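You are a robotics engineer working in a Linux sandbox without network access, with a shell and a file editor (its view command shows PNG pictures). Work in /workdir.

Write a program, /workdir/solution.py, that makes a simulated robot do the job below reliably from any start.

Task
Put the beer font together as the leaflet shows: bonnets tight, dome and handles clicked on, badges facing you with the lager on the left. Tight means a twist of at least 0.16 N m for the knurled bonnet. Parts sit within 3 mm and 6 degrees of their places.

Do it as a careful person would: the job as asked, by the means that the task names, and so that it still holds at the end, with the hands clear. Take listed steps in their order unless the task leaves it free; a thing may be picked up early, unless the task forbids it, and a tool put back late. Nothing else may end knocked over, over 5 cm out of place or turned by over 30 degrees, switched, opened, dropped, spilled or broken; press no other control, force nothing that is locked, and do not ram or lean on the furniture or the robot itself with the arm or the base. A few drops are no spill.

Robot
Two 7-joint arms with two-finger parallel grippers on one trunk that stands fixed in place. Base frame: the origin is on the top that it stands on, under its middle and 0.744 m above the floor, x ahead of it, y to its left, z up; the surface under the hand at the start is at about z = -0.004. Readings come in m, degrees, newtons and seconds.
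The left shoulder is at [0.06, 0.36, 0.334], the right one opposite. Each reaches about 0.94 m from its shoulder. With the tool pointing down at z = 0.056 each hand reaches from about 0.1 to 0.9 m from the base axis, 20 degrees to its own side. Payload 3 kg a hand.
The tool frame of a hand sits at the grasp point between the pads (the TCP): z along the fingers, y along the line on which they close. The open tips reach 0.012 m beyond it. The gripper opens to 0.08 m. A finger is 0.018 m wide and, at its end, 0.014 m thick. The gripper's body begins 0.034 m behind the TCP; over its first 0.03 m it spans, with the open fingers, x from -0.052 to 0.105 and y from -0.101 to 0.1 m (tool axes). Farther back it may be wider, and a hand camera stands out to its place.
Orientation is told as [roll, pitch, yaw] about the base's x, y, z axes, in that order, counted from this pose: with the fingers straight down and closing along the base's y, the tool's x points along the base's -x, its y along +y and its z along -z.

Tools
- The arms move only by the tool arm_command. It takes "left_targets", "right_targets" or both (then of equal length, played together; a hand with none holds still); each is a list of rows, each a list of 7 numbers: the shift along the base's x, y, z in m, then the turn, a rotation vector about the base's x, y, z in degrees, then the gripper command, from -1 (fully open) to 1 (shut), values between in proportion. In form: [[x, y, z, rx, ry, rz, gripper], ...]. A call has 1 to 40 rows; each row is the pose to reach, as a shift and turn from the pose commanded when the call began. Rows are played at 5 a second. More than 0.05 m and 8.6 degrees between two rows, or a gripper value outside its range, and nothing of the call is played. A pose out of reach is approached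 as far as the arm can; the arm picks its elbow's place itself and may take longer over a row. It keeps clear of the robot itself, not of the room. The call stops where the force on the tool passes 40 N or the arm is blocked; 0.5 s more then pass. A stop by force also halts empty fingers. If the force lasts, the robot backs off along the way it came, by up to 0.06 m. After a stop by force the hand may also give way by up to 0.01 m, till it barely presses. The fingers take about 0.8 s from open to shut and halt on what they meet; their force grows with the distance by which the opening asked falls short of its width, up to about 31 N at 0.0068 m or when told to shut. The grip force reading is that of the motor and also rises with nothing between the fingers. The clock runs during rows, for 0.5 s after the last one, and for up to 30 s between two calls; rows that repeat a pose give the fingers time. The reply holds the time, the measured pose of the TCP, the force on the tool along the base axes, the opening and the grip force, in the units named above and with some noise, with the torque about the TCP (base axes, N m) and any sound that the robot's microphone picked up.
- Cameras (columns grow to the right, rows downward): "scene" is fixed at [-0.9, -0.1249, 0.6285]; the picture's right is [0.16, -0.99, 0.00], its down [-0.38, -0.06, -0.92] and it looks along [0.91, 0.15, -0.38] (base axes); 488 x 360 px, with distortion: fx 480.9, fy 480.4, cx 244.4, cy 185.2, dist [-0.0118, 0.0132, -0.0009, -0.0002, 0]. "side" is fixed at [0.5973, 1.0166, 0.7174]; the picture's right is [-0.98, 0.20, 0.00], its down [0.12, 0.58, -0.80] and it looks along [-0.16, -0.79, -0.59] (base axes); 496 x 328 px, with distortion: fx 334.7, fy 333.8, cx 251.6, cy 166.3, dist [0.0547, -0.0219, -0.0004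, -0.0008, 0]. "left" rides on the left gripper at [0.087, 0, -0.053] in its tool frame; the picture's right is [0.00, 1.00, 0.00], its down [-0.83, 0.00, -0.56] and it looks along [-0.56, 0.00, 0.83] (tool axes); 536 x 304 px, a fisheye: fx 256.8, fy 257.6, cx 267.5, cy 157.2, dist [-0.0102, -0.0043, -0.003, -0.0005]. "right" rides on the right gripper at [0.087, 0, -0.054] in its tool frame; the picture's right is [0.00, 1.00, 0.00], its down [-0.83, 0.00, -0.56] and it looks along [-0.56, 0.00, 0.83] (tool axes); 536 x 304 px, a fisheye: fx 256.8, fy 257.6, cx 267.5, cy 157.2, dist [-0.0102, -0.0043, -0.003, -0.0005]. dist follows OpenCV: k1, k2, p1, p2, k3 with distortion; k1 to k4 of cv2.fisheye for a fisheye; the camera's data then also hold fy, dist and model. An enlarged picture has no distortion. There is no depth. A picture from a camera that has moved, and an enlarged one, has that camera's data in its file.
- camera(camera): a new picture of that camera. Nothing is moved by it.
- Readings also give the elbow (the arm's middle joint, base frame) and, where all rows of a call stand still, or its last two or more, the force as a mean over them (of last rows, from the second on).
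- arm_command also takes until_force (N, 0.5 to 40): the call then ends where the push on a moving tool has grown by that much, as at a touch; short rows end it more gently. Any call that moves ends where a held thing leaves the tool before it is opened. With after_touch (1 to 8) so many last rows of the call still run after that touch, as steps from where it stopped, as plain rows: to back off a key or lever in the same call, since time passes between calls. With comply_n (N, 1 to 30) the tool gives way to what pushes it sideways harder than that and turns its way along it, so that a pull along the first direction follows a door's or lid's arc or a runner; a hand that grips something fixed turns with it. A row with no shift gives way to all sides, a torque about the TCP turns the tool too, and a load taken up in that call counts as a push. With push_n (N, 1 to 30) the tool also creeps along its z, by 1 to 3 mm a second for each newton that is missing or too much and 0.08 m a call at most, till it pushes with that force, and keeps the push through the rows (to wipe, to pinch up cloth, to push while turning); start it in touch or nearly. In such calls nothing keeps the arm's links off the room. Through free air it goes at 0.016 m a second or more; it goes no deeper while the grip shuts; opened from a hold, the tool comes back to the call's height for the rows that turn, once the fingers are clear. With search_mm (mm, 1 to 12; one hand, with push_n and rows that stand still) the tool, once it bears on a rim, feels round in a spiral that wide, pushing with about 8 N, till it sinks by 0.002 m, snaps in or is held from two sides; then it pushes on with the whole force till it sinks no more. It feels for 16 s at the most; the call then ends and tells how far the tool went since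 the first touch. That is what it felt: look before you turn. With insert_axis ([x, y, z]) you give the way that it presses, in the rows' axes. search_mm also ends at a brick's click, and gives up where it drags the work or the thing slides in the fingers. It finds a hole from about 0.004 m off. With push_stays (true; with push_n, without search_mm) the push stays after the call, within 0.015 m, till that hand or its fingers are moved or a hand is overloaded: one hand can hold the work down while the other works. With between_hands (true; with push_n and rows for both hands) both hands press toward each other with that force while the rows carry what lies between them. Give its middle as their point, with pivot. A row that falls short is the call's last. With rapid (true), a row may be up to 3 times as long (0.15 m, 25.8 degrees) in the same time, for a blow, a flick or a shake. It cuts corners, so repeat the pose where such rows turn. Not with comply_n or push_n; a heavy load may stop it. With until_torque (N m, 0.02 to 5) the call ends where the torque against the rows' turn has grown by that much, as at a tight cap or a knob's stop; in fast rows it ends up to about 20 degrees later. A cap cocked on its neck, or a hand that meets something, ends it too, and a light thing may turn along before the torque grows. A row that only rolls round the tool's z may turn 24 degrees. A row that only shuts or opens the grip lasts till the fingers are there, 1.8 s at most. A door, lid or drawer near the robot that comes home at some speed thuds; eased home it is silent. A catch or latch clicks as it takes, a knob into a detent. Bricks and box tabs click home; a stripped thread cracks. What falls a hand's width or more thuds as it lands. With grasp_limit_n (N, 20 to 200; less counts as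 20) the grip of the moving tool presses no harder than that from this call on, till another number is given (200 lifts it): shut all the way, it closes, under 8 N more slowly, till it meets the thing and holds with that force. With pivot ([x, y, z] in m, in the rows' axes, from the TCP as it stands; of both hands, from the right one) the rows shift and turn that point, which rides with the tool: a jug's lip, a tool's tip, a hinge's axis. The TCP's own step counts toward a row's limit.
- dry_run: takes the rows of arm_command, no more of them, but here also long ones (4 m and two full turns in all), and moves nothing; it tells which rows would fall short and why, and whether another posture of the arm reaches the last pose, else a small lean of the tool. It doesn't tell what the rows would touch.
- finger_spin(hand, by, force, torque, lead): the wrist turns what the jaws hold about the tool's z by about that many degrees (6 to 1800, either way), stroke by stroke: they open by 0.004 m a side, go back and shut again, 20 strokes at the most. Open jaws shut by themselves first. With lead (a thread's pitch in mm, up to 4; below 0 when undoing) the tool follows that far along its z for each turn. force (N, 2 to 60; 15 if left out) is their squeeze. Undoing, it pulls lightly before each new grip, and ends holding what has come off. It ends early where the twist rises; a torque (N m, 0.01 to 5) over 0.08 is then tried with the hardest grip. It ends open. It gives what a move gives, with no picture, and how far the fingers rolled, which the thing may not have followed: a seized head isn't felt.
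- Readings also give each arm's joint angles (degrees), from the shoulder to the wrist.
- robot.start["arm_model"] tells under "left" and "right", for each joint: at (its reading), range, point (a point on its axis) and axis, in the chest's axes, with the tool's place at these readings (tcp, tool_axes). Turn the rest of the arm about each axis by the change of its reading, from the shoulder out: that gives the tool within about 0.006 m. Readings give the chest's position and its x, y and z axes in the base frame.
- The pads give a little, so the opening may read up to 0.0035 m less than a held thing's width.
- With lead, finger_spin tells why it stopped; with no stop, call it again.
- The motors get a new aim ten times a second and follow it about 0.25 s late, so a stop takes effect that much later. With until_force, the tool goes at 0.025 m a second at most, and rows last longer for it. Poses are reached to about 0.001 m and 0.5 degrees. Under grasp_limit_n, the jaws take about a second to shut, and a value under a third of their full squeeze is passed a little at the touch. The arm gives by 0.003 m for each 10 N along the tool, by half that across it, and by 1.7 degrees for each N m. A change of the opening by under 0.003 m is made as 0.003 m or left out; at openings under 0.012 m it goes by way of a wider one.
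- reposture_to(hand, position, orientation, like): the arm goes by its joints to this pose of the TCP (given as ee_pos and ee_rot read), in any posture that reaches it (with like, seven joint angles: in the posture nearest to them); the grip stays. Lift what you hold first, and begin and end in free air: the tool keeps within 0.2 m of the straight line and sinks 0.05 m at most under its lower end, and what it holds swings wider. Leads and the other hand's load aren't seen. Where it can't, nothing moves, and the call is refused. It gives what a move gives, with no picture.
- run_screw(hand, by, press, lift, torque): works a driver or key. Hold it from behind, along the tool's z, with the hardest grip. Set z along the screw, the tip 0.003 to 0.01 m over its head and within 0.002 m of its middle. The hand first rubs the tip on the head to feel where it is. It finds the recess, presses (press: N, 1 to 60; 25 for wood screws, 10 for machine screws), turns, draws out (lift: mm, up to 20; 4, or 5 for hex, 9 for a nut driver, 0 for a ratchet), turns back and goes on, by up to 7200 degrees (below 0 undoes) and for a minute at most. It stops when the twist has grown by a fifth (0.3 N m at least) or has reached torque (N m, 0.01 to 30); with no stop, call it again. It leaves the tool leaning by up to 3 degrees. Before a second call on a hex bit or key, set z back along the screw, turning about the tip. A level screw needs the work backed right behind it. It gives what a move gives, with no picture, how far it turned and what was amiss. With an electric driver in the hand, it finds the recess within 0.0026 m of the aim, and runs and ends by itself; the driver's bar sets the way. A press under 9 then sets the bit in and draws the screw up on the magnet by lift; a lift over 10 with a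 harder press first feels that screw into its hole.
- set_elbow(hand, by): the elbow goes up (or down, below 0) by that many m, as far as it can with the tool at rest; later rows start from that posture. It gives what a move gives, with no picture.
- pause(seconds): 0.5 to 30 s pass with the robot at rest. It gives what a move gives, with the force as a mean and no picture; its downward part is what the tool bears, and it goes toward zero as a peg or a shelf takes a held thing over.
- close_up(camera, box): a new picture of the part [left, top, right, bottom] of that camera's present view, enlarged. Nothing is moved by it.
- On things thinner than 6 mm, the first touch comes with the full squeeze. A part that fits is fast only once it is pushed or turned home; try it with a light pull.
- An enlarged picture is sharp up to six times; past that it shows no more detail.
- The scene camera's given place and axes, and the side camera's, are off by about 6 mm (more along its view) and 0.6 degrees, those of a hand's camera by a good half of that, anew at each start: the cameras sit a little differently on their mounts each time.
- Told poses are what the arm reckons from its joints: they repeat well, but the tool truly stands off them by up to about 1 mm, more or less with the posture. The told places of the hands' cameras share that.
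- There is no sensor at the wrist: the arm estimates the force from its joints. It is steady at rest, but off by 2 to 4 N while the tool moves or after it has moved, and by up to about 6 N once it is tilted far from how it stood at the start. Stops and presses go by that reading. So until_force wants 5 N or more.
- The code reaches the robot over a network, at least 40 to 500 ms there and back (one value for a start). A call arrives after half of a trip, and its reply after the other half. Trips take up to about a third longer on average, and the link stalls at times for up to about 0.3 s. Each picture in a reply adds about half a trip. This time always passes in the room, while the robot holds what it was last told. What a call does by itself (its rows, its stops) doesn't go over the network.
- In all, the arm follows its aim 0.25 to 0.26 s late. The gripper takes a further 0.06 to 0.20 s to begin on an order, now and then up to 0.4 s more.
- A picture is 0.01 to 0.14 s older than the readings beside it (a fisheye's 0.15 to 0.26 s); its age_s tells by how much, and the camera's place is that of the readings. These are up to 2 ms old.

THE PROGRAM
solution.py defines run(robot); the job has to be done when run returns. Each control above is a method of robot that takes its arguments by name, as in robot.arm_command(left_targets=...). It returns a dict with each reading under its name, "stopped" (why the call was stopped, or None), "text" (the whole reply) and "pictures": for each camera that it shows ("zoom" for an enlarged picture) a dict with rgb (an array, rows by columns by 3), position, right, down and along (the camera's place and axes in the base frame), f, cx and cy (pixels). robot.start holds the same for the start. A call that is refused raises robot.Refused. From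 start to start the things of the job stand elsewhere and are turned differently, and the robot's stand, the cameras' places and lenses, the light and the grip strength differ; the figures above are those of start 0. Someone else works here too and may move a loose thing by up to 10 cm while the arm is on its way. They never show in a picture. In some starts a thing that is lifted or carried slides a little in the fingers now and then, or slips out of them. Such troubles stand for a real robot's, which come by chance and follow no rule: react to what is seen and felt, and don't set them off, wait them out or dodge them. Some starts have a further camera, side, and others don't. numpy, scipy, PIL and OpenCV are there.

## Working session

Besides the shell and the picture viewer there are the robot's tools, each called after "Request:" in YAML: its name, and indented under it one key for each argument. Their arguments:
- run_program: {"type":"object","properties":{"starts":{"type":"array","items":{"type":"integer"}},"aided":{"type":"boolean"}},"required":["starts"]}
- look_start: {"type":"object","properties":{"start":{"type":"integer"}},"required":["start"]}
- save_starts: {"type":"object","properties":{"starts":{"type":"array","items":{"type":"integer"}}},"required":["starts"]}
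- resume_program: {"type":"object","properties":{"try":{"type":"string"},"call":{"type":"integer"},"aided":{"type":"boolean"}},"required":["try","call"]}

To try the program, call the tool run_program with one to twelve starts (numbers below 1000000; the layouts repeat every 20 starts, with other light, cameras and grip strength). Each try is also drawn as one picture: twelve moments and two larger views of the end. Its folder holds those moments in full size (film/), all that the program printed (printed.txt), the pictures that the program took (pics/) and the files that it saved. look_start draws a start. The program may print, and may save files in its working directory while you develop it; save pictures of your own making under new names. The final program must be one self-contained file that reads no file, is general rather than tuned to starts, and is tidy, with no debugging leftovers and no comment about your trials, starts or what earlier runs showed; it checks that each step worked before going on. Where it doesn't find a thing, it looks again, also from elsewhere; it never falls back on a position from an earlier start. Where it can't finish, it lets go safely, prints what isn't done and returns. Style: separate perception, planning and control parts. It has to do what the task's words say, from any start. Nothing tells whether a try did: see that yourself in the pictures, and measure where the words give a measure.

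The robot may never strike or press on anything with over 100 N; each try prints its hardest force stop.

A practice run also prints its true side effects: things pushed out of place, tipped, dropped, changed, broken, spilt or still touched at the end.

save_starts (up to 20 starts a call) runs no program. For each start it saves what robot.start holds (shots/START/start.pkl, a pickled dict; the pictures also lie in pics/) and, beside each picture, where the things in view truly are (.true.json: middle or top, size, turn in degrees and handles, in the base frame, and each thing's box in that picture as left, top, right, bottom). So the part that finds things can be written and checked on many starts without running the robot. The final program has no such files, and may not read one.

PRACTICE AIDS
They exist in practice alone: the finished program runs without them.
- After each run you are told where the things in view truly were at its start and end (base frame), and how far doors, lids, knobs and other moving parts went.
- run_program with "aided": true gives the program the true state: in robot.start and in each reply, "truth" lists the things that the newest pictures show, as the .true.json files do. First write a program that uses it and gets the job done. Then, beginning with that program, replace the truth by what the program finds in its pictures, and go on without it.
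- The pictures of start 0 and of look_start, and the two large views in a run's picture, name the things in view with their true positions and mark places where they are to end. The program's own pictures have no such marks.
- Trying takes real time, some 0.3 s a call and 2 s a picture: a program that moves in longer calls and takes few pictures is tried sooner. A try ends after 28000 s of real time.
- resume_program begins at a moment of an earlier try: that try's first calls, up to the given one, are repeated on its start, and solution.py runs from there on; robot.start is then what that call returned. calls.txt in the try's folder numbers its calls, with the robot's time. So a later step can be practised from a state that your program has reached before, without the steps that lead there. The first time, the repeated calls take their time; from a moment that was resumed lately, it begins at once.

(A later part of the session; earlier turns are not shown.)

```bash
cd /workdir; wc -l src/*.py; cat src/o_fitter.py
```

```text
    96 src/a_head.py
   217 src/b_solids.py
   197 src/c_parts.py
   191 src/d_view.py
   163 src/e_fit.py
   420 src/f_find.py
   105 src/g_kin.py
   250 src/h_space.py
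   555 src/i_plan.py
   281 src/m_control.py
   112 src/n_scout.py
   317 src/o_fitter.py
   153 src/p_job.py
  3057 total
class Handler:
    """Takes parts up and sets them down. Its forces are in newtons."""

    TOUCH, BUMP = 7, 12
    GENTLE, UNLIMITED = 20, 200
    DOUBTFUL, CERTAIN = 0.22, 0.32

    def __init__(self, rig):
        self.rig, self.planner, self.scene = rig, rig.planner, rig.scene
        self.haven = None

    @contextlib.contextmanager
    def visit(self, arm, approach):
        """Brings an arm to the start of an approach, and back out if something there goes wrong."""
        if approach.cost == math.inf:
            raise Setback(f"the {arm.side} arm has no room")
        if not arm.load and arm.opening != approach.opening:
            arm.set_opening(approach.opening)
        self.haven = None
        try:
            self.rig.go(arm, approach.posture)
            yield
        except Setback as setback:
            if isinstance(setback, Obstruction):
                self.planner.shun(arm, approach)
            if self.haven is not None and arm.miss(self.haven) > 0.003:
                arm.push(self.haven, 0.05, None if arm.load else self.BUMP)
            raise

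    def advance(self, arm, pose):
        """Moves on to a pose that should be in free air, and then is the one to fall back on."""
        arm.move(pose, 0.05, self.BUMP)
        self.haven = pose

    def withdraw(self, arm, pose):
        self.haven = pose
        arm.move(pose, 0.05, None if arm.load else self.BUMP)

    def look_in(self, arm, approach, balls):
        """Views of balls in the room, taken from two places on the way in."""
        views = []
        for pose in approach.poses[:2]:
            self.advance(arm, pose)
            for view in arm.camera.views_of(balls):
                view.hand += [arm.held] if arm.load else []
                views.append(view)
        return views

    def inspect(self, plan):
        """Looks closely at a plan's part. Returns how well it is seen, and the part as seen."""
        scene, part = self.scene, plan.part
        views = self.look_in(plan.arm, plan.approach, framing(part, 0.01))
        score, seen = find_from_near(part, views, scene.near(part, views))
        scene.loose.remove(part)
        if score < self.DOUBTFUL:
            scene.disprove(part)
            raise Setback(f"the {part.kind} is not where it was")
        scene.loose.append(seen)
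        return score, seen

    def take(self, plan):
        arm = plan.arm
        with self.visit(arm, plan.approach):
            score, seen = self.inspect(plan)
            try:
                approach = self.grasp(plan, seen)
            except Obstruction:
                self.planner.failed_holds.append((seen.kind, plan.hold))
                if score < self.CERTAIN:
                    self.scene.loose.remove(seen)
                    self.scene.mislaid.append(seen)
                raise
            self.scene.loose.remove(seen)
            self.lift(arm, approach)

    def lift(self, arm, approach):
        for pose in approach.poses[3:]:
            self.withdraw(arm, pose)
        self.check_load(arm)

    def take_by_feel(self, plan, part):
        """Takes a part from where it ought to be, right below the hand. Says whether it was."""
        try:
            approach = self.grasp(plan, part)
        except Setback:
            return False
        self.lift(plan.arm, approach)
        return True

    def grasp(self, plan, part):
        """Closes the fingers on a part as it was just seen. Returns the approach that it took."""
        arm, hold, approach = plan.arm, plan.hold, self.planner.adjusted(plan, part)
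        if approach is None:
            raise Setback(f"the {part.kind} lies otherwise than it seemed")
        near, grasp = approach.poses[1:3]
        if approach.opening != arm.opening:
            arm.set_opening(approach.opening)
        arm.move(near, within=0.001)
        if arm.push(grasp, 0.025, self.TOUCH):
            arm.lower(-0.001, 0.025)
        if arm.miss(grasp) > (0.007 if is_large(part) else 0.003):
            raise Obstruction("the fingers meet something")
        slack = apply(inverse(arm.pose), grasp[:3, 3]) * [1, 0, 1] * (not is_large(part))
        arm.set_opening(0.0, grasp_limit_n=self.GENTLE if part.kind == "seal" else self.UNLIMITED)
        exact = hold.cost < MAKESHIFT and part.kind != "seal"
        least = max(0.85 * hold.width - 0.0015, 0.001) if exact else 0.003
        if not least < arm.width < 1.1 * hold.width + 0.0015:
            arm.set_opening(approach.opening)
            raise Obstruction(f"the fingers did not close on the {part.kind}")
        arm.load = part.at(shift(slack) @ inverse(hold.grip))
        arm.source = Place(shift(off_the_feet(part)) @ part.pose)
        return approach

    def check_load(self, arm):
        """Looks at how the load sits in the fingers, and notes where it was lost if it is gone."""
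        views = arm.camera.views_of(framing(arm.held, 0.008))
        if arm.width < 0.001:
            self.scene.mislaid.append(arm.held)
            arm.load = None
            raise Setback(f"the {self.scene.mislaid[-1].kind} has slipped out of the fingers")
        score, seen = find_in_hand(arm.held, views)
        if score > 0.2:
            arm.load = arm.load.at(inverse(views[0].tool) @ seen.pose)

    def let_go(self, arm, approach):
        """Opens the fingers, and returns the two poses that lead out."""
        arm.load = None
        arm.set_opening(approach.opening)
        return shift(arm.pose[:3, 3] - approach.poses[2, :3, 3]) @ approach.poses[3:]

    def set_down(self, arm, wanted, seat):
        """Sets the load down at the wanted place, or else where there is room."""
        place, approach = self.planner.to_set_down(arm, wanted, seat)
        with self.visit(arm, approach):
            self.advance(arm, approach.poses[1])
            self.check_load(arm)
            part = arm.load.at(place.pose)
            lowest, floor = (thing.surface(0.01)[:, 2].min() for thing in (arm.held, part))
            arm.lower(lowest - floor + (0.0005 if part.kind == "seal" else 0.006), 0.01, self.TOUCH)
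            rolls = is_round(part) and is_awry(part)
            (self.scene.mislaid if rolls else self.scene.loose).append(part)
            for pose in self.let_go(arm, approach):
                self.withdraw(arm, pose)

    def put_back(self, arm, seat):
        """Empties a hand: where its load came from, else where there is room, else right below."""
        for _ in range(3):
            with contextlib.suppress(Setback):
                if arm.load:
                    self.check_load(arm)
                    self.set_down(arm, arm.source, seat)
        if arm.load:
            above = arm.aim
            arm.lower(above[2, 3] - self.scene.table, 0.025, self.TOUCH)
            self.scene.mislaid.append(arm.held)
            arm.load = None
            arm.set_opening(arm.width + 0.012)
            arm.push(above, 0.05)


class Fitter(Handler):
    """Puts parts on their seats and makes them fast."""

    FIRM = 29
    TIGHT = 0.3  # N m; the leaflet's 0.16 with a margin for the error of the reading
    FASTENED = ("piston", "bonnet", "dome", "handle")

    def install(self, arm, step):
        """Puts the load on its seat. Says whether it is then felt and seen to be home."""
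        approach = self.planner.to_release(arm, step.place(self.scene.font))
        with self.visit(arm, approach):
            font = self.sight_seat(arm, step, approach)
            seat = approach.poses[2] @ arm.load.pose
            seat[:3, 3] = font.point(step.seat)
            arm.heard = ""
            tries = {"piston": [self.press_in, self.feel_in] * 3,
                     "grid": [self.rock_in] * 2}.get(step.kind, [self.feel_in] * 2)
            if not any(self.enter(arm, step, font, seat, lower_in) for lower_in in tries):
                raise Obstruction(f"the {step.title} does not go in")
            self.scene.fitted[step] = arm.load.at(seat)
            return self.secure(arm, step, font, approach)

    def mend(self, step):
        """Looks again at a part that may not be home, and fastens it anew if it is in its seat.

        The grid is fitted anew, for it is hard to see how it lies once an end is down in the tray.
        """
        scene, part = self.scene, self.scene.fitted[step]
        plan = self.planner.to_regrasp(part)
        with self.visit(plan.arm, plan.approach):
            views = self.look_in(plan.arm, plan.approach, framing(part, 0.025))
            font = scene.font_near(step.seat, views)
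            seen = self.seen_on_seat(step, font, views)
            if seen and step.is_home(font, seen) and step.kind != "bonnet":
                return True
            if seen and step.has_entered(font, seen) and step.kind in self.FASTENED:
                scene.fitted[step] = part.at(shift(seen.ball()[0] - part.ball()[0]) @ part.pose)
                return self.secure(plan.arm, step, font, self.grasp(plan, scene.fitted[step]))
            del scene.fitted[step]
            if step.kind != "grid" or not self.take_by_feel(plan, part):
                (scene.loose if seen else scene.mislaid).append(seen or part)
                raise Setback(f"the {step.title} is not in its place")
        return self.install(plan.arm, step)

    def sight_seat(self, arm, step, approach):
        seated = arm.load.at(self.scene.font.frame(*step.seat))
        height = self.scene.font.point(0, 0, (step.mouth + step.snag) / 2)[2]
        balls = [((*middle[:2], height), radius) for middle, radius in framing(seated, 0.015)]
        return self.scene.font_near(step.seat, self.look_in(arm, approach, balls))

    def seen_on_seat(self, step, font, views):
        """The step's part as the views show it at its seat, or None."""
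        part = self.scene.fitted[step].at(font.frame(*step.seat))
        others = [font, *(thing for other, thing in self.scene.fitted.items() if other != step)]
        score, seen = find_seated(part, views, others)
        if score > {"tray": 0.18, "grid": 0.18, "seal": 0.35}.get(step.kind, 0.3):
            return seen
        return part if step.kind == "seal" and shows_seal(views, font, step.seat) else None

    def enter(self, arm, step, font, seat, lower_in):
        """Lowers the load into its seat in the given manner, or else lifts it again. Says which."""
        self.check_load(arm)
        seated = seat @ inverse(arm.load.pose)
        hover = shift(((step.mouth - step.seat[2]) * font.scale + 4) * MM * UP) @ seated
        if not self.planner.allows(arm, [hover, shift(0.002 * UP) @ seated]):
            raise Setback(f"the {step.kind} has shifted too far in the fingers")
        arm.descend(hover, self.BUMP)
        if step.kind == "seal":
            arm.push(seated, 0.01, self.TOUCH)
            return True
        if lower_in(arm, step, font, seated):
            return True
        arm.move(shift(0.02 * UP) @ hover, 0.03)
        return False

    def sinks(self, arm, step, font, seated, slack=0):
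        """Lowers the load till it touches. Says whether it has passed all that could hold it up."""
        arm.lower(arm.aim[2, 3] - seated[2, 3] + 0.012, 0.011, self.TOUCH)
        return font.drawn(arm.held.origin)[2] < step.snag + slack

    def feel_in(self, arm, step, font, seated):
        """Lowers the load lightly, and feels round for the way if it bears on a rim."""
        if self.sinks(arm, step, font, seated):
            return True
        arm.play(np.zeros((3, 6)), push_n=8 if is_large(step) else 10, search_mm=4,
                 insert_axis=[0, 0, -1])
        return self.sinks(arm, step, font, seated, slack=1)

    def rock_in(self, arm, step, font, seated):
        """Lowers the grid lightly and rocks it off the rim; a steady push would slam it down."""
        for radius in (0.0015, 0.0022, 0.003):
            if self.sinks(arm, step, font, seated):
                return True
            arm.rock(radius)
        return self.sinks(arm, step, font, seated, slack=1)

    def press_in(self, arm, step, font, seated):
        """Lowers a piston lightly. If a tight seal holds it up, it drives that down for a new try.

        Pressing may shift the piston in the fingers, so only a light touch tells that it is in.
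        """
        if self.sinks(arm, step, font, seated):
            return True
        arm.press(seated, self.FIRM)
        return False

    def secure(self, arm, step, font, approach):
        """Fastens a seated load and withdraws. Says whether it is felt and seen to be home."""
        try:
            fast = self.fasten(arm, step, font)
        finally:
            way_out = self.let_go(arm, approach)
        views = []
        for pose in way_out:
            self.withdraw(arm, pose)
            views += arm.camera.views_of(framing(self.scene.fitted[step], 0.012))
        seen = self.seen_on_seat(step, font, views)
        return fast and seen is not None and step.is_home(font, seen)

    def fasten(self, arm, step, font):
        """Screws, presses or clicks the load home. Says if it was felt or heard to get there."""
        offset = font.point(step.seat) - arm.held.origin
        if step.kind == "bonnet":
            aside = length((arm.pose[:3, 3] - font.point(step.seat))[:2])
            return aside < 0.002 and angle_between(arm.pose[:3, 2], -UP) < 2.5 and self.screw(arm)
        if step.kind in self.FASTENED:
            arm.lower(arm.aim[2, 3] - arm.pose[2, 3], 0.02)
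            if step.kind == "piston":
                arm.press(shift(offset) @ arm.pose, self.FIRM)
                return font.drawn(arm.held.origin)[2] < step.seat[2] + 2
            arm.lower(0.028, 0.008, self.FIRM)
            return "snap" in arm.heard
        if step.kind != "seal":
            arm.push(shift(*0.6 * offset[:2], 0.001) @ arm.aim, 0.005)
        return True

    def screw(self, arm):
        """Runs the bonnet down, then twists it once more to measure that it is tight."""
        start, posture = arm.pose, arm.posture
        for _ in range(3):
            stopped = arm.call("finger_spin", hand=arm.side, by=1800, force=15, torque=self.TIGHT,
                               lead=1.5)
            arm.opening = arm.width
            if length((arm.pose - start)[:2, 3]) > 0.005:
                arm.lower(-0.02, 0.025)
                return False
            if stopped:
                break
        grasp = shift((arm.pose[2, 3] - start[2, 3]) * UP) @ start
        halfway = arm.kinematics.tool((posture + arm.posture) / 2)[0]
        for degrees in (-math.degrees(difference(start, halfway)[5]), -20, -10):
            arm.move(grasp @ turn("z", degrees))
        arm.set_opening(0.0)
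        twist = np.radians(np.outer(np.arange(1, 31), [0, 0, 0, 0, 0, -0.7]))
        return "torque" in (arm.play(twist, until_torque=self.TIGHT) or "")
```

```bash
cd /workdir; ls; ls runs 2>/dev/null | tail -20; cat dev/build.sh dev/res.sh dev/e.sh dev/lg.sh; cat /tmp/lim.py; cat dev/dbg.py
```

```text
dev
pics
runs
shots
solution.py
src
start0
v
055_start133
055_start152
056_start135
056_start136
056_start137
056_start138
056_start139
056_start141
056_start146
056_start147
057_start146
058_start146
059_start142
059_start143
059_start144
059_start145
059_start148
059_start149
059_start150
059_start160
#!/bin/bash
cd /workdir; python3 - src/*.py "$@" > solution.py <<'PY'
import sys
print('\n\n\n'.join(open(f).read().strip('\n') for f in sys.argv[1:]))
PY
python3 -m py_compile solution.py; rm -rf __pycache__
#!/bin/bash
# usage: res.sh RUNPREFIX CALL [stop title] : dev build that resumes from that state
cd /workdir; python3 -c "
import glob,sys
b=open(glob.glob('runs/$1*/state$2.pkl')[0],'rb').read()
print('RESUME=bytes.fromhex(%r)'%b.hex());print('STOP_AT=%r'%'$3')" > /tmp/res.py; dev/build.sh /tmp/res.py dev/dbg.py $4
#!/bin/bash
/workdir/dev/ev.sh "$@" | grep -v 'EXTRA {head' | grep -v '^ENTER.*True\|^SEEN.*True\|seen_on_seat seal\|^CHOOSE.*None\|^SHIFT.*inf\|^REFUSED\|left the tool$\|has slipped\|^#.* finge' | awk '/^CHOOSE/{split($0,a,","); if(a[4]+a[5]<4) next} /check_load/{if(substr($NF,2)+0>0.2) next} {print}' | sed -E 's/SETBACK the//; s/\.0([],])/\1/g; s/([0-9]\.[0-9][0-9])[0-9]{5,}/\1/g; s/ where it seems to be//; s/^(FIT[0-9]+ [a-z_]+ [a-z ]+) .* g/\1 g/; s/ [0-9]+s$//' | uniq
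#!/bin/bash
# usage: lg.sh RUN [lo hi] : events only, or all calls between two call numbers
d=$(ls -d /workdir/runs/*$1* | tail -1)
if [ -z "$2" ]; then grep -E "^[A-Z]|EXTRA|LIKE|STOP" $d/log.txt | grep -vE "^STEP|STOP.* uf\)" ; else awk -v lo=$2 -v hi=$3 '/^  #/{n=substr($1,2)+0} n>=lo&&n<=hi' $d/log.txt | grep -v " pause "; fi | sed -E 's/^ +//; s/ +/ /g; s/, /,/g; s/\[ /[/g; s/ \]/]/g; s/t[0-9]+\/[0-9]+ //; s/arm_c //; s/until_force/uf/; s/tool-d //; s/true-belief /T/; s/find_//; s/np.float64//g; s/np.(True|False)_/\1/g; s/array//g' | if [ -z "$M" ]; then sed -E 's/M \[[^]]*\] R \[[^]]*\]//'; else cat; fi | cut -c1-${W:-210}
MAX_SETBACKS=16;MAX_CALLS=1400

import pickle, time, os
np.set_printoptions(suppress=True,linewidth=200,precision=2)
class Spy:
    "logs every call; keeps the pictures' data"
    def __init__(s,robot):
        s.r=robot;s.start=robot.start;s.Refused=robot.Refused;s.n=0;s.f=open('log.txt','w');s.t0=time.time();s.truth=[];s.k=0;s.setbacks=0;s.dump=open('fits.pkl','wb');s.views=open('views.pkl','wb')
    def log(s,*a):
        print(*a,file=s.f,flush=True)
    def __getattr__(s,name):
        def call(**kw):
            side=kw.get('hand') or kw.get('camera') or ('left' if 'left_targets' in kw else 'right' if 'right_targets' in kw else s.__dict__.get('side','left'))
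            s.side=side
            brief=' '.join(f'{k}={v}' if not k.endswith('targets') else f'{len(v)}x{np.round(np.array(v[-1][:3])*1e3,1).tolist()}' for k,v in kw.items() if k not in('hand','camera','position','orientation','like','box','seconds'))
            try: o=getattr(s.r,name)(**kw)
            except s.Refused as e:
                s.log('REFUSED',name,side,np.round(kw.get('like',[])),np.round(kw.get('position',[]),3),e);raise
            s.n+=1
            if s.n>globals().get('MAX_CALLS',1100): raise SystemExit
            if 'time' in o:
                std=('stopped','text','time','pictures','truth','chest position','chest axes','head pan, tilt')
                extra={k:v for k,v in o.items() if k not in std and not k.startswith(('left_','right_')) and 'joints allow' not in k and not k.startswith(('stopped in','stops so far','the hardest','hardest press')) and 'fingers rolled' not in k}
                s.log(f"  #{s.n} t{o['time']:.0f}/{time.time()-s.t0:.0f}",name[:5],side[0],brief,np.round(np.array(o[side+'_ee_pos'])*1e3,1).tolist(),'F',o[side+'_force'],'w',round(o[side+'_width']*1e3,1),o[side+'_gripper_force'],np.round(o[side+'_joint angles']).astype(int).tolist() if name=='reposture_to' else '','LIKE '+str(np.round(kw['like'])) if 'like' in kw and np.abs(np.array(kw['like'])-o[side+'_joint angles']).max()>8 else '','M',o[side+'_moment'],'R',o[side+'_ee_rot'],'STOP '+o['stopped'][11:].replace(' hand): the force on the tool changed by as much as was asked',' uf)').replace('; the commanded pose now lies on the row\'s line, as far along as the tool got','') if o['stopped'] else '','EXTRA '+str(extra) if extra else '')
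                if name=='finger_spin' or o['stopped'] or 'search_mm' in kw: print(s.n,o['text'],file=open('texts.txt','a'))
            if o.get('truth'): s.truth=o['truth'];print(s.n,o['truth'],file=open('truth.txt','a'))
            return o
        return call
def pack(v):
    return dict(n=v.n,f=v.focal,cx=v.centre[0],cy=v.centre[1],told=v.told,side=v.camera.arm.side,corr=v.camera.correction.copy(),cast=getattr(v.camera,'cast',None),hand=(v.tool,v.opening),more=v.hand)
def _tile(v,th,others,size=300):
    k=size/max(v.rgb.shape[:2]);im=cv2.resize((255*(v.rgb[...,::-1]/255.)**0.75).astype(np.uint8),None,fx=k,fy=k,interpolation=cv2.INTER_AREA)
    P,_=v.outline(th,v.pixel_size(th.ball()[0])*9,others)
    for u,w in (v.project(P)+.5)*k-.5: cv2.circle(im,(int(u*16),int(w*16)),8,(0,255,0),-1,cv2.LINE_AA,4)
    return im[::-1,::-1]
def _install(S):
    import sys
    G=globals();depth=[0]
    e0=Camera.enlarge
    def enlarge(self,box):
        v=e0(self,box);v.n=S.n;pickle.dump((S.n,cv2.imencode('.jpg',v.rgb,[cv2.IMWRITE_JPEG_QUALITY,95])[1],pack(v)),S.views);S.views.flush();return v
    Camera.enlarge=enlarge
    def wrapfit(name,oi):
        f0=G[name]
        def f(*a,**k):
            depth[0]+=1
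            try: r=f0(*a,**k)
            finally: depth[0]-=1
            g,V=a[:2]
            if depth[0]==0 and 0<len(V)<=4 and g.kind!='pads':
                th=r[1] if isinstance(r,tuple) else r;oth=a[oi] if len(a)>oi else k.get('others',());S.k+=1
                R=V[-1].tool[:3,:3];who=sys._getframe(1).f_code.co_name
                c=g.drawn(g.ball()[0]) if g.kind!='font' else g.drawn(V[-1].tool[:3,3])
                S.log(f'FIT{S.k} {who} {g.kind} tool-d',(th.point(c)-g.point(c))@R*1e3,np.degrees(difference(g.pose,th.pose)[3:]@R),f's{th.scale/g.scale:.3f} g{grade(g,V,.0004,oth):.2f}>{grade(th,V,.0004,oth):.2f}',f'm{r[0]:.2f}' if isinstance(r,tuple) else '')
                cv2.imwrite(f'f{S.k}.jpg',np.hstack([_tile(v,th,oth) for v in V]))
                pickle.dump((S.k,who,g,th,[pack(v) for v in V],list(oth)),S.dump);S.dump.flush()
            return r
        G[name]=f
    wrapfit('fit',4);wrapfit('settle',4)
    for n,i in (('find_in_hand',9),('find_seated',2),('find_from_near',2)):
        if n in G: wrapfit(n,i)
    s0=Scene.seek
    def seek(self,name,views,*a,**k):
        t=time.time();depth[0]+=1
        try: r=s0(self,name,views,*a,**k)
        finally: depth[0]-=1
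        S.log('SEEK',name,len(views),[(round(float(m),2),(th.ball()[0]*1e3).round().tolist(),round(float(th.axis[2]),2)) for m,th in r],f'{time.time()-t:.0f}s')
        pickle.dump(([pack(v) for v in views],self),open(f'seek{S.n}_{name[:4]}.pkl','wb'));return r
    Scene.seek=seek
    c0=Planner.choose
    def choose(self,parts,step,*a,**k):
        t=time.time();pickle.dump((self.scene,step),open(f'scene{S.n}.pkl','wb'));r=c0(self,parts,step,*a,**k)
        S.log(f'CHOOSE @{S.n}',step.title,r and (r[1].side,'tilt',round(angle_between(r[2].grip[:3,2],-UP)*np.sign(r[2].grip[2,0]+1e-9)),round(float(r[2].cost),2),round(float(r[3].cost),2),round(float(r[3].opening),3)),f'{time.time()-t:.0f}s');return r
    Planner.choose=choose
    def after(cls,name,fn):
        f0=getattr(cls,name)
        def f(self,*a,**k):
            r=f0(self,*a,**k);fn(r,self,*a);return r
        setattr(cls,name,f)
    def true(kind,near):
        c=[x for x in S.truth if kind in x['name']]
        return min(c,key=lambda x:length(x['centre']-near)) if c else None
    def cmp(th):
        m=th.point(th.drawn(th.corners()).min(0)/2+th.drawn(th.corners()).max(0)/2);x=true(th.kind,m)
        return '' if not x else f"true-belief {((x['centre']-m)*1e3).round(1)} tilt {x.get('tilt',0)}/{angle_between(th.axis,UP):.0f}"
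    after(Fitter,'enter',lambda r,self,arm,step,font,*a:S.log('ENTER',step.title,r,font.drawn(arm.held.origin)-step.seat,cmp(arm.held)))
    after(Fitter,'fasten',lambda r,self,arm,step,*a:S.log('FASTEN',step.title,r))
    after(Handler,'check_load',lambda r,self,arm:S.log('LOAD',cmp(arm.held)))
    after(Fitter,'seen_on_seat',lambda r,self,step,font,views:S.log('SEEN',step.title,r and (step.is_home(font,r),font.drawn(r.origin)-step.seat,cmp(r))))
    after(Planner,'to_regrasp',lambda r,self,part:S.log('MEND',part.kind,r.arm.side,r.hold.cost,r.approach.cost))
    after(Planner,'to_shift',lambda r,self,part,seat:S.log('SHIFT',part.kind,r[0],r[1] and (r[1].arm.side,r[1].hold.cost,r[1].stopover.pose[:3,3].round(3))))
    after(Scout,'read',lambda r,self,b:S.log('READ',r is b))
    if 'DROPS' in G:
        # DROPS: {step title: list of moments ('low' / 'high')}; opens the fingers behind the program's back
        def drop(self,arm):
            if G['DROPS'].get(S.step) and G['DROPS'][S.step][0]==sys._getframe(1).f_locals['when']:
                G['DROPS'][S.step].pop(0);S.log('DROP',arm.load.kind,(arm.pose[:3,3]*1e3).round())
                arm.set_opening(min(arm.width+.02,.08));arm.rest(1);arm.set_opening(0.);S.setbacks-=2
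        t0=Handler.take
        def take(self,plan):
            t0(self,plan);when='low';drop(self,plan.arm)
            if plan.arm.width<.001: self.check_load(plan.arm)
        Handler.take=take
        r0=Arm.reposture
        def reposture(self,q):
            r=r0(self,q);when='high'
            if self.load and r:
                drop(None,self)
                if self.width<.001: raise Setback('left the tool')
            return r
        Arm.reposture=reposture
    i0=Setback.__init__
    def init(self,*a):
        i0(self,*a)
        if not isinstance(self,Refusal): S.log('SETBACK',*a);S.setbacks+=1
        if S.setbacks>G.get('MAX_SETBACKS',9): raise SystemExit
    Setback.__init__=init
    for c in list(G.values()):
        if isinstance(c,type) and c.__module__==Job.__module__ and c.__name__!='Job':
            c.__module__='__main__';setattr(sys.modules['__main__'],c.__name__,c)
    d0=Job.do
    def do(self,step):
        pickle.dump((self.rig.scene,[(a.camera.correction,a.camera.cast,a.parked,a.opening,a.load) for a in self.rig.arms],step.title,S.start0),open(f'state{S.n}.pkl','wb'))
        S.log(f'STEP @{S.n}',step.title);S.step=step.title
        if step.title in G.get('SKIP',()): return False
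        if step.title==G.get('STOP_AT'): raise SystemExit
        return d0(self,step)
    Job.do=do
    if 'RESUME' in G:
        scene,arms,title,S.start=pickle.loads(G['RESUME'])
        def prepare(self):
            self.rig.planner.scene=scene;self.fitter=Fitter(self.rig)
            scene.font.solids=font_shape();scene.stand.solids=stand_shape()
            for t in scene.loose+list(scene.fitted.values()): t.solids=KINDS[t.kind].solids
            for a,x in zip(self.rig.arms,arms): a.camera.correction,a.camera.cast,a.parked,a.opening,a.load=x
            self.steps[:]=self.steps[[s.title for s in self.steps].index(title):];self.rig.arms[0].rest()
        Job.prepare=prepare
    S.start0={k:v for k,v in S.start.items() if k!='truth'}
    S.start0['pictures']={k:dict(p,rgb=np.zeros((*p['rgb'].shape[:2],0),np.uint8)) for k,p in S.start['pictures'].items()}
_run=run
def run(robot):
    S=Spy(robot);_install(S)
    try: _run(S)
    except SystemExit: pass
```

```bash
cd /workdir; cat src/m_control.py src/p_job.py
```

```text
# ======================================================================================
# Control
# ======================================================================================

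class Setback(Exception):
    """Something did not work; the step may be tried again."""


class Obstruction(Setback):
    """An arm did not get where it was to go; it had better try another way."""


class Refusal(Obstruction):
    """The robot has turned a call down, and nothing has moved."""


class Impasse(Exception):
    """The job cannot go on."""


def trouble(stopped):
    """What it means that a move through free air was stopped for this reason."""
    return (Setback if "left the tool" in stopped else Obstruction)(stopped)


class Arm:
    """Moves one arm and its fingers. Both arms share the newest readings.

    Aim and opening are what it was last told. The pose of its load is kept in the tool frame.
    """

    def __init__(self, robot, side, readings):
        self.robot, self.side, self.readings = robot, side, readings
        self.kinematics = Kinematics(side, robot.start)
        self.aim, self.opening = self.pose, WIDEST
        self.load, self.source, self.heard = None, None, ""
        self.resting, self.parked = True, False
        self.camera = Camera(self, robot.start["pictures"][side])

    def reading(self, name):
        return np.array(self.readings[f"{self.side}_{name}"], float)

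    @property
    def pose(self):
        pose = shift(self.reading("ee_pos"))
        pose[:3, :3] = Rotation.from_euler("xyz", self.reading("ee_rot"), degrees=True).as_matrix()
        return pose @ DOWNWARD

    @property
    def posture(self):
        return self.reading("joint angles")

    @property
    def width(self):
        return float(self.reading("width"))

    @property
    def held(self):
        """The load, where it is in the room."""
        return self.load.at(self.pose @ self.load.pose)

    def obstacle(self, posture=PARKED):
        """This arm, in a posture, as the other one has to see it."""
        kinematics = self.kinematics
        frames = kinematics.frames(posture)
        hand = apply(frames[0, -1],
                     np.array([(0, 0, -20), (0, 65, -75), (0, -65, -75), (70, 0, -75)]) * MM)
        return Balls(np.vstack([kinematics.balls(frames)[0], hand]),
                     np.concatenate([kinematics.radii, [0.06] * len(hand)]) + 0.024)

    def call(self, name, **arguments):
        try:
            reply = getattr(self.robot, name)(**arguments)
        except self.robot.Refused as refusal:
            raise Refusal(refusal) from refusal
        self.readings.update(reply)
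        self.resting = name == "pause"
        self.heard += str(reply.get("heard", ""))
        if reply["stopped"] or "hand" in arguments or "push_n" in arguments:
            self.aim = self.pose
        return reply["stopped"]

    def rest(self, seconds=0.5):
        self.call("pause", seconds=seconds)

    def play(self, steps, **options):
        """Plays steps from the aim as rows. Returns why that was stopped, or None."""
        grip = np.clip(1 - 2 * self.opening / WIDEST, -1, 1)
        rows = [[*step[:3], *np.degrees(step[3:]), grip] for step in steps]
        self.aim = nudged(self.aim, steps[-1])
        return self.call("arm_command", **{f"{self.side}_targets": np.array(rows).tolist()},
                         **options)

    def push(self, goal, speed, force=None):
        """Moves the tool straight toward a pose, until it is there or meets that force."""
        step = difference(self.aim, goal)
        count = min(math.ceil(max(length(step[:3]) / (speed * 0.2), length(step[3:]) / 0.1, 1)), 40)
        return self.play([step * (k + 1) / count for k in range(count)],
                         **({"until_force": force} if force else {}))

    def lower(self, distance, speed, force=None):
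        return self.push(shift(-distance * UP) @ self.aim, speed, force)

    def miss(self, goal):
        return length(difference(self.pose, goal) * np.repeat([1, 0.05], 3))

    def move(self, goal, speed=0.06, force=None, within=0.002):
        """Moves the tool straight to a pose, through what should be free air."""
        for again in (False, True):
            if self.miss(goal) < (0.002 if again else within):
                return
            if again:
                self.aim = self.pose
            stopped = self.push(goal, speed, force)
            if stopped:
                raise trouble(stopped)
        if self.miss(goal) > 0.004:
            raise Obstruction(f"the {self.side} arm falls short")

    def descend(self, goal, force):
        """Comes down to a pose in two moves; the second makes up for what the first has missed."""
        self.move(shift(0.004 * UP) @ goal, force=force)
        self.aim = self.pose
        self.move(goal, force=force)

    def press(self, goal, force):
        """Presses down to a pose with up to that force, then eases off.

        The arm gives sideways under a load, so it goes in small steps that make up for that.
        """
        limit = self.reading("force")[2] + force
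        for _ in range(40):
            step = difference(self.pose, goal)
            if step[2] > 0.001 or self.reading("force")[2] > limit:
                break
            step[:2] -= np.clip(step[:2], -0.0003, 0.0003)
            if self.play([np.array([*step[:2], -0.0015, *0.5 * step[3:]])]):
                break
        self.push(shift((self.pose[2, 3] - goal[2, 3]) * UP) @ goal, 0.02)

    def rock(self, radius):
        """Circles and twists the tool under a light push, so that its load may slip off a rim."""
        steps = [(radius * math.cos(angle), radius * math.sin(angle), -0.002,
                  0, 0, 7 * radius * math.sin(3 * angle)) for angle in np.linspace(0, math.tau, 25)]
        self.play(np.array([*steps, (0, 0, -0.002, 0, 0, 0)]))

    def set_opening(self, opening, **options):
        self.opening = opening
        if self.play(np.zeros((3, 6)), **options):
            self.play(np.zeros((3, 6)))

    def travel(self, space, goal):
        """Goes round the obstacles to a posture.

        A move that the robot turns down is tried in stages, by other routes, then as plain rows.
        """
        failed = []
        for _ in range(10):
            other = 0 < len(failed) < 4 and space.route(self.posture, goal, failed)
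            route = other or space.route(self.posture, goal) or space.detour(self.posture, goal)
            if not route:
                break
            for posture in route:
                made = (self.reposture(posture)
                        or all(map(self.reposture, np.linspace(self.posture, posture, 5)[1:]))
                        or (failed and not other and self.glide(space, posture)))
                astray = self.kinematics.apart(self.posture, posture) > 0.03
                if not made or (astray and posture is not route[-1]):
                    failed.append(np.concatenate([self.posture, posture]))
                    break
            else:
                return
        raise Obstruction(f"the {self.side} arm finds no way")

    def glide(self, space, posture):
        """Takes the tool by rows along the way that it would go by the joints."""
        count = int(np.abs(posture - self.posture).sum() / 3.5) + 2
        poses = self.kinematics.tool(np.linspace(self.posture, posture, count)[1:])
        for stretch in np.array_split(poses, count // 16 + 1):
            if space.follow(stretch[None], self.posture[None])[1][0] == math.inf:
                return False
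            stopped = self.play([difference(self.aim, pose) for pose in stretch])
            if stopped:
                raise trouble(stopped)
            if self.miss(stretch[-1]) > 0.006:
                self.push(self.pose, 0.1)
                return False
        return True

    def reposture(self, posture):
        pose = self.kinematics.tool(posture)[0] @ DOWNWARD
        angles = Rotation.from_matrix(pose[:3, :3]).as_euler("xyz", degrees=True)
        try:
            stopped = self.call("reposture_to", hand=self.side, position=pose[:3, 3].tolist(),
                                orientation=angles.tolist(), like=posture.tolist())
        except Refusal:
            return False
        if stopped:
            raise trouble(stopped)
        return True


class Camera:
    """The camera on a hand.

    Its correction says how it truly sits on its mount, and its cast how it shows white.
    """

    def __init__(self, arm, picture):
        self.arm = arm
        self.correction, self.cast = np.eye(4), np.array([1, 0.9, 0.8])
        self.focal = np.array([picture["f"], picture["fy"]])
        self.centre = np.array([picture["cx"], picture["cy"]])
        self.size = np.array(picture["rgb"].shape[1::-1])
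        self.mount = inverse(arm.pose) @ View(picture, self, arm.pose, arm.width).told

    def enlarge(self, box):
        arm = self.arm
        if not arm.resting:
            arm.rest()
        reply = arm.robot.close_up(camera=arm.side, box=[float(value) for value in box])
        return View(reply["pictures"]["zoom"], self, arm.pose, arm.width)

    def view_of(self, middle, radius):
        """An enlarged picture of a ball in the room."""
        local = apply(inverse(self.arm.pose @ self.mount @ self.correction), middle)
        aside = math.atan2(length(local[:2]), local[2])
        pixel = np.clip(self.centre + self.focal * aside * unit(local[:2]), 0, self.size)
        half = np.clip(self.focal[0] * math.atan(radius / length(local)), 25, 150)
        return self.enlarge([*np.maximum(pixel - half, 0), *np.minimum(pixel + half, self.size)])

    def views_of(self, balls):
        return [self.view_of(middle, radius) for middle, radius in balls]

    def overview(self):
        """Most of what the camera sees, in three enlarged pictures."""
        return [self.enlarge(np.reshape(box * self.size, -1)) for box in
                np.array([[(0.3, 0), (0.7, 0.74)], [(0.11, 0.07), (0.37, 0.74)],
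                          [(0.63, 0.07), (0.89, 0.74)]])]

    def views_of_pads(self):
        arm = self.arm
        views = [self.view_of(apply(arm.pose, (0.006, side * (arm.width / 2 + 0.006), 0.003)), 0.02)
                 for side in (1, -1)]
        for view in views:
            view.hand = []
        return views


class Rig:
    """Both arms. One works at a time, while the other is parked."""

    def __init__(self, robot):
        readings = dict(robot.start)
        self.arms = [Arm(robot, side, readings) for side in SIDES]
        self.planner = Planner(UnknownScene(), self.arms)

    @property
    def scene(self):
        return self.planner.scene

    def nearest_first(self):
        return sorted(self.arms, key=lambda arm: arm.parked)

    def go(self, arm, posture):
        for other in self.arms:
            if other is not arm:
                self.park(other)
        arm.parked = False
        arm.travel(self.planner.space(arm, load=arm.load), posture)

    def park(self, arm):
        if not arm.parked:
            others = [other.obstacle(other.posture) for other in self.arms if other is not arm]
            arm.travel(Space(arm.kinematics, self.planner.obstacles() + others, self.scene.table,
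                             arm.width, arm.load), PARKED)
            arm.parked = True


# ======================================================================================
# The job
# ======================================================================================

def leaflet_steps():
    steps = [Step("drip tray", "tray", (TRAY_X, 0, 6.4), 11, 8.4),
             Step("drip grid", "grid", (TRAY_X, 0, 23), 31, 24.3)]
    for side, sign in SIDES.items():
        steps += [Step(f"{side} {kind}", kind, (TAP_X, sign * TAP_Y, height), mouth, snag)
                  for kind, height, mouth, snag in (("seal", TAP_TOP - 3, TAP_TOP, TAP_TOP),
                                                    ("piston", 195, 219, 204),
                                                    ("bonnet", 202.8, 245, 216))]
    steps.append(Step("dome", "dome", (0, 0, 227.3), COLUMN_TOP, 231.8))
    steps += [Step(kind, kind, (0, SIDES[side] * TAP_Y, 211), SLOT_TOP, 215)
              for kind, side in (("lager badge", "left"), ("cider badge", "right"))]
    steps += [Step(f"{side} handle", "handle", (TAP_X, sign * TAP_Y, 228), 245, 238)
              for side, sign in SIDES.items()]
    return steps


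class Job:
    """Works through the leaflet."""

    ATTEMPTS, DOUBTS = 20, 4

    def __init__(self, robot):
        self.rig = Rig(robot)
        self.scout = Scout(self.rig)
        self.steps, self.done = leaflet_steps(), []
        self.fitter = None

    def prepare(self):
        self.scout.take_stock([step.kind for step in self.steps])
        self.fitter = Fitter(self.rig)

    def seat_of(self, part):
        scene = self.rig.scene
        steps = [step for step in self.steps if step.kind == part.kind]
        return min(steps, key=lambda step: step in scene.fitted).place(scene.font)

    def parts_for(self, step):
        """The loose parts that would do for a step. Whatever is missing is looked for first."""
        scene = self.rig.scene
        while scene.mislaid:
            part = scene.mislaid.pop()
            self.scout.find(part.kind, part.ball()[0])
        if all(part.kind != step.kind for part in scene.loose):
            self.scout.find(step.kind)
        parts = [part for part in scene.loose if part.kind == step.kind]
        if not parts:
            raise Impasse(f"no {step.kind} is to be found")
        return parts

    def in_the_way(self, step, part):
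        """The loose parts that lie on a step's seat, or that the tray and its grid would hem in."""
        scene = self.rig.scene
        seated = part.at(step.place(scene.font).pose)
        yield from scene.beside(seated, 0.006)
        if is_large(step):
            fittings = [Thing(large.kind, KINDS[large.kind].solids, large.place(scene.font).pose,
                              part.scale) for large in filter(is_large, self.steps)]
            for other in scene.beside(seated, 0.2)[::-1]:
                if not is_large(other) and self.rig.planner.is_hemmed_in(other, fittings):
                    yield other

    def plans_for(self, step, parts):
        """Plans to clear the way, to move the step's part, and to make room around that part."""
        scene, planner = self.rig.scene, self.rig.planner
        for other in self.in_the_way(step, parts[0]):
            yield planner.to_shift(other, self.seat_of(other))[1]
        yield planner.choose(parts, step)
        for other in scene.beside(parts[0], 0.06):
            yield planner.to_shift(other, self.seat_of(other))[1]

    def move_for(self, step):
        """Moves one part toward a step. Says whether the step is done by that."""
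        scene, fitter = self.rig.scene, self.fitter
        parts = self.parts_for(step)
        plan = next(filter(None, self.plans_for(step, parts)), None)
        if plan is None:
            scene.loose.remove(parts[0])
            scene.disprove(parts[0])
            raise Setback(f"the {step.kind} is out of reach where it seems to be")
        fitter.take(plan)
        if plan.stopover is None:
            return fitter.install(plan.arm, step)
        fitter.set_down(plan.arm, plan.stopover, self.seat_of(plan.part))
        return False

    def suspect_seat(self, step):
        """A part that went missing over its seat, and has not fallen beside it, may be in there."""
        scene = self.rig.scene
        seat = step.place(scene.font).pose
        for part in scene.mislaid[-1:]:
            if part.kind == step.kind and length((part.origin - seat[:3, 3])[:2]) < 0.012:
                scene.mislaid.remove(part)
                if not self.scout.find_below(part):
                    scene.fitted[step] = part.at(seat)

    def attempt(self, step):
        """Moves one part, or mends the step's own, and ends with empty hands."""
        try:
            return self.fitter.mend(step) if step in self.rig.scene.fitted else self.move_for(step)
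        finally:
            for arm in self.rig.arms:
                if arm.load:
                    self.fitter.put_back(arm, self.seat_of(arm.load))

    def check_print(self, step):
        """Takes a badge that does not read right from the front for loose again."""
        scene = self.rig.scene
        seen = self.scout.read(scene.fitted[step])
        if seen is not scene.fitted[step]:
            del scene.fitted[step]
            scene.loose.append(seen)
            raise Setback(f"the {step.title} is the wrong way round")

    def do(self, step):
        """Works at a step. Says whether it is done; if not, its part is at least on the seat."""
        fitted, doubts = self.rig.scene.fitted, 0
        for left in range(self.ATTEMPTS, 0, -1):
            try:
                if self.attempt(step):
                    if is_badge(step):
                        self.check_print(step)
                    return True
            except Setback as setback:
                print(f"{step.title}: {setback}")
                if not doubts and step not in fitted:
                    self.suspect_seat(step)
            doubts = doubts + 1 if step in fitted else 0
            if doubts == self.DOUBTS or (doubts and left < self.DOUBTS):
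                return False
        raise Impasse(f"the {step.title} has failed too often")

    def run(self):
        try:
            self.prepare()
            for step in self.steps:
                if self.do(step):
                    self.done.append(step)
                    print(f"{step.title}: done")
        except (Impasse, Setback) as reason:
            print(f"Stopped: {reason}.")
        for arm in self.rig.arms:
            with contextlib.suppress(Setback):
                self.rig.park(arm)
        undone = [step.title for step in self.steps if step not in self.done]
        print("Not done: " + ", ".join(undone) if undone else "The font is put together.")


def run(robot):
    Job(robot).run()
```

```bash
cd /workdir; grep -E "^FASTEN.*(handle|dome) False" runs/0[45]*/log.txt | head -30; echo; grep -cE "^FASTEN.*(handle|dome) True" runs/0[45]*/log.txt | awk -F: '{s+=$2} END{print s}'; grep -E "^MEND (handle|dome|piston)" runs/0[45]*/log.txt | head -30; W=250 dev/lg.sh 059_start148 604 700
```

```text
runs/059_start148/log.txt:FASTEN right handle False

199
runs/041_start79/log.txt:MEND piston right 0.0 0.08996208127996437
runs/041_start86/log.txt:MEND piston right 0.0 0.08729184183306621
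runs/041_start86/log.txt:MEND piston right 0.0 0.052319832659378604
runs/041_start86/log.txt:MEND piston right 0.0 0.055476177854000816
runs/048_start102/log.txt:MEND piston right 0.0 0.22517111399568548
runs/048_start105/log.txt:MEND piston left 0.0 0.0986446255711178
runs/048_start108/log.txt:MEND piston right 0.0 0.40548650496141725
runs/050_start111/log.txt:MEND piston right 0.0 0.09774201145754348
runs/050_start111/log.txt:MEND piston left 0.0 0.16909230833760036
runs/054_start132/log.txt:MEND piston left 0.0 0.07563899109271052
runs/054_start132/log.txt:MEND piston left 0.0 0.03596448590570232
runs/054_start132/log.txt:MEND piston left 0.0 0.0311877348457791
runs/054_start132/log.txt:MEND handle right 0.0 0.1109107781359758
runs/054_start132/log.txt:MEND handle right 0.0 0.08021454802635576
runs/054_start132/log.txt:MEND handle right 0.0 0.08123288841993608
runs/059_start144/log.txt:MEND piston left 0.0 0.15047729735658014
runs/059_start148/log.txt:MEND handle right 0.0 0.19795902043182573
#605 r 3x[0.0,0.0,0.0] [315.6,15.6,265.7] F [-0.6,0.1,-1.0] w 36.5 0.1  
#606 repos r [417.4,-84.0,500.4] F [-1.9,-0.1,-1.9] w 36.5 0.0 [50,17,5,82,-41,142,-34]  
#607 repos r [574.1,-135.9,79.2] F [-1.5,0.6,-0.4] w 36.5 0.0 [20,48,0,83,9,91,10]  
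#610 r 6x[-33.6,-4.1,-37.0] uf=12 [540.6,-139.9,42.1] F [-2.1,0.4,1.1] w 36.5 0.2  
FIT66 inspect handle [-0.61 -0.07 0.13] [0.07 -0.98 -0.07] s1.000 g0.41>0.46 m0.47
#613 r 8x[-24.1,-3.1,-26.7] uf=7 [516.8,-142.3,15.0] F [-0.7,2.2,2.0] w 36.5 0.0  
#614 r 3x[0.0,0.0,0.0] grasp_limit_n=200 [517.0,-142.4,15.3] F [-0.6,2.6,2.2] w 21.8 39.7  
#615 r 4x[-0.6,-0.1,35.0] [516.3,-143.1,50.2] F [-0.2,1.7,-1.2] w 21.8 39.0  
#616 r 5x[26.5,3.4,29.7] [542.7,-140.2,80.4] F [-2.2,1.0,-1.3] w 21.8 39.0  
FIT67 check_load handle [0.36 -0.2 0.73] [0.36 -0.84 -0.35] s0.997 g0.36>0.81 m0.83
LOAD 
#619 repos r [511.7,-127.5,298.4] F [-0.9,0.2,0.4] w 21.8 39.0 [22,21,0,94,11,105,-30]  
#620 repos r [363.4,-125.6,340.4] F [0.2,0.3,-0.8] w 21.8 38.9 [27,-2,2,120,16,104,-159]  
#623 r 5x[0.0,-0.2,-40.1] uf=12 [363.6,-125.6,300.1] F [-1.5,1.0,-1.5] w 21.6 38.8  
FIT68 font_near font [-1.04 -0.47 -0.63] [-0. -0. 0.] s1.000 g0.00>0.00 
FIT69 check_load handle [-0.03 -0.38 0.07] [-0.04 0.09 0.03] s0.998 g0.55>0.71 m0.69
LOAD 
#627 r 2x[-0.2,0.1,-20.9] uf=12 [363.0,-125.6,279.2] F [-1.3,1.3,-0.1] w 21.6 39.0  
#628 r 1x[0.2,-0.2,-3.7] uf=12 [363.8,-126.6,276.1] F [-1.5,1.3,-0.6] w 21.6 38.6  
#629 r 15x[0.0,0.0,-31.9] uf=7 [364.1,-125.4,254.7] F [-2.2,0.7,3.9] w 21.6 38.8  STOP row 13 (right uf) 
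ENTER right handle True [1.05 0.16 -0.97] 
#630 r 1x[0.0,0.0,0.0] [363.2,-126.3,255.1] F [-1.5,1.7,1.8] w 21.6 39.2  
#631 r 18x[0.0,0.0,-28.0] uf=29 [364.3,-125.8,245.9] F [-1.4,1.1,-0.2] w 20.7 38.5  STOP row 13 (right uf) 
FASTEN right handle False
#632 r 3x[0.0,0.0,0.0] [363.6,-125.8,247.1] F [-1.3,0.7,-0.1] w 37.6 0.0  
#633 r 4x[23.5,2.8,26.3] uf=12 [387.4,-123.8,272.6] F [-2.3,1.6,-1.3] w 37.6 0.0  
#636 r 4x[0.0,0.0,40.0] uf=12 [386.8,-123.4,313.3] F [-2.9,1.6,0.0] w 37.6 0.1  
FIT70 seen_on_seat handle [-0.96 0.21 0.6] [-0.15 -0.16 0.15] s1.000 g0.45>0.68 m0.68
SEEN right handle (True,([-1.29,-0.36,0.26]),'')
MEND handle right 0.0 0.19795902043182573
#639 r 3x[0.0,0.0,0.0] [386.9,-123.4,313.2] F [-3.0,1.8,0.0] w 37.6 0.1  
#640 repos r [356.7,-126.3,353.0] F [-1.0,-1.6,-0.4] w 37.6 0.0 [38,-31,0,146,0,65,72]  
#643 r 6x[-0.4,0.3,-50.8] uf=12 [356.2,-126.2,301.4] F [-2.1,1.6,2.3] w 37.6 0.0  
FIT71 font_near font [0.09 -0.39 -0.6] [-0.01 -0.01 -0.] s1.000 g0.51>0.55 
FIT72 seen_on_seat handle [0.48 -0.28 -1.58] [-0.08 -0.58 -0.01] s1.000 g0.56>0.72 m0.72
SEEN right handle (True,([-0.27,-0.1 ,1.7]),'')
#646 repos r [468.1,-297.0,344.8] F [-1.5,1.6,0.7] w 37.6 0.1 [8,-24,1,142,1,62,54]  
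#647 repos r [145.1,-848.4,467.8] F [-0.7,1.8,0.4] w 37.6 0.1 [-80,-12,0,112,0,80,0]  
```

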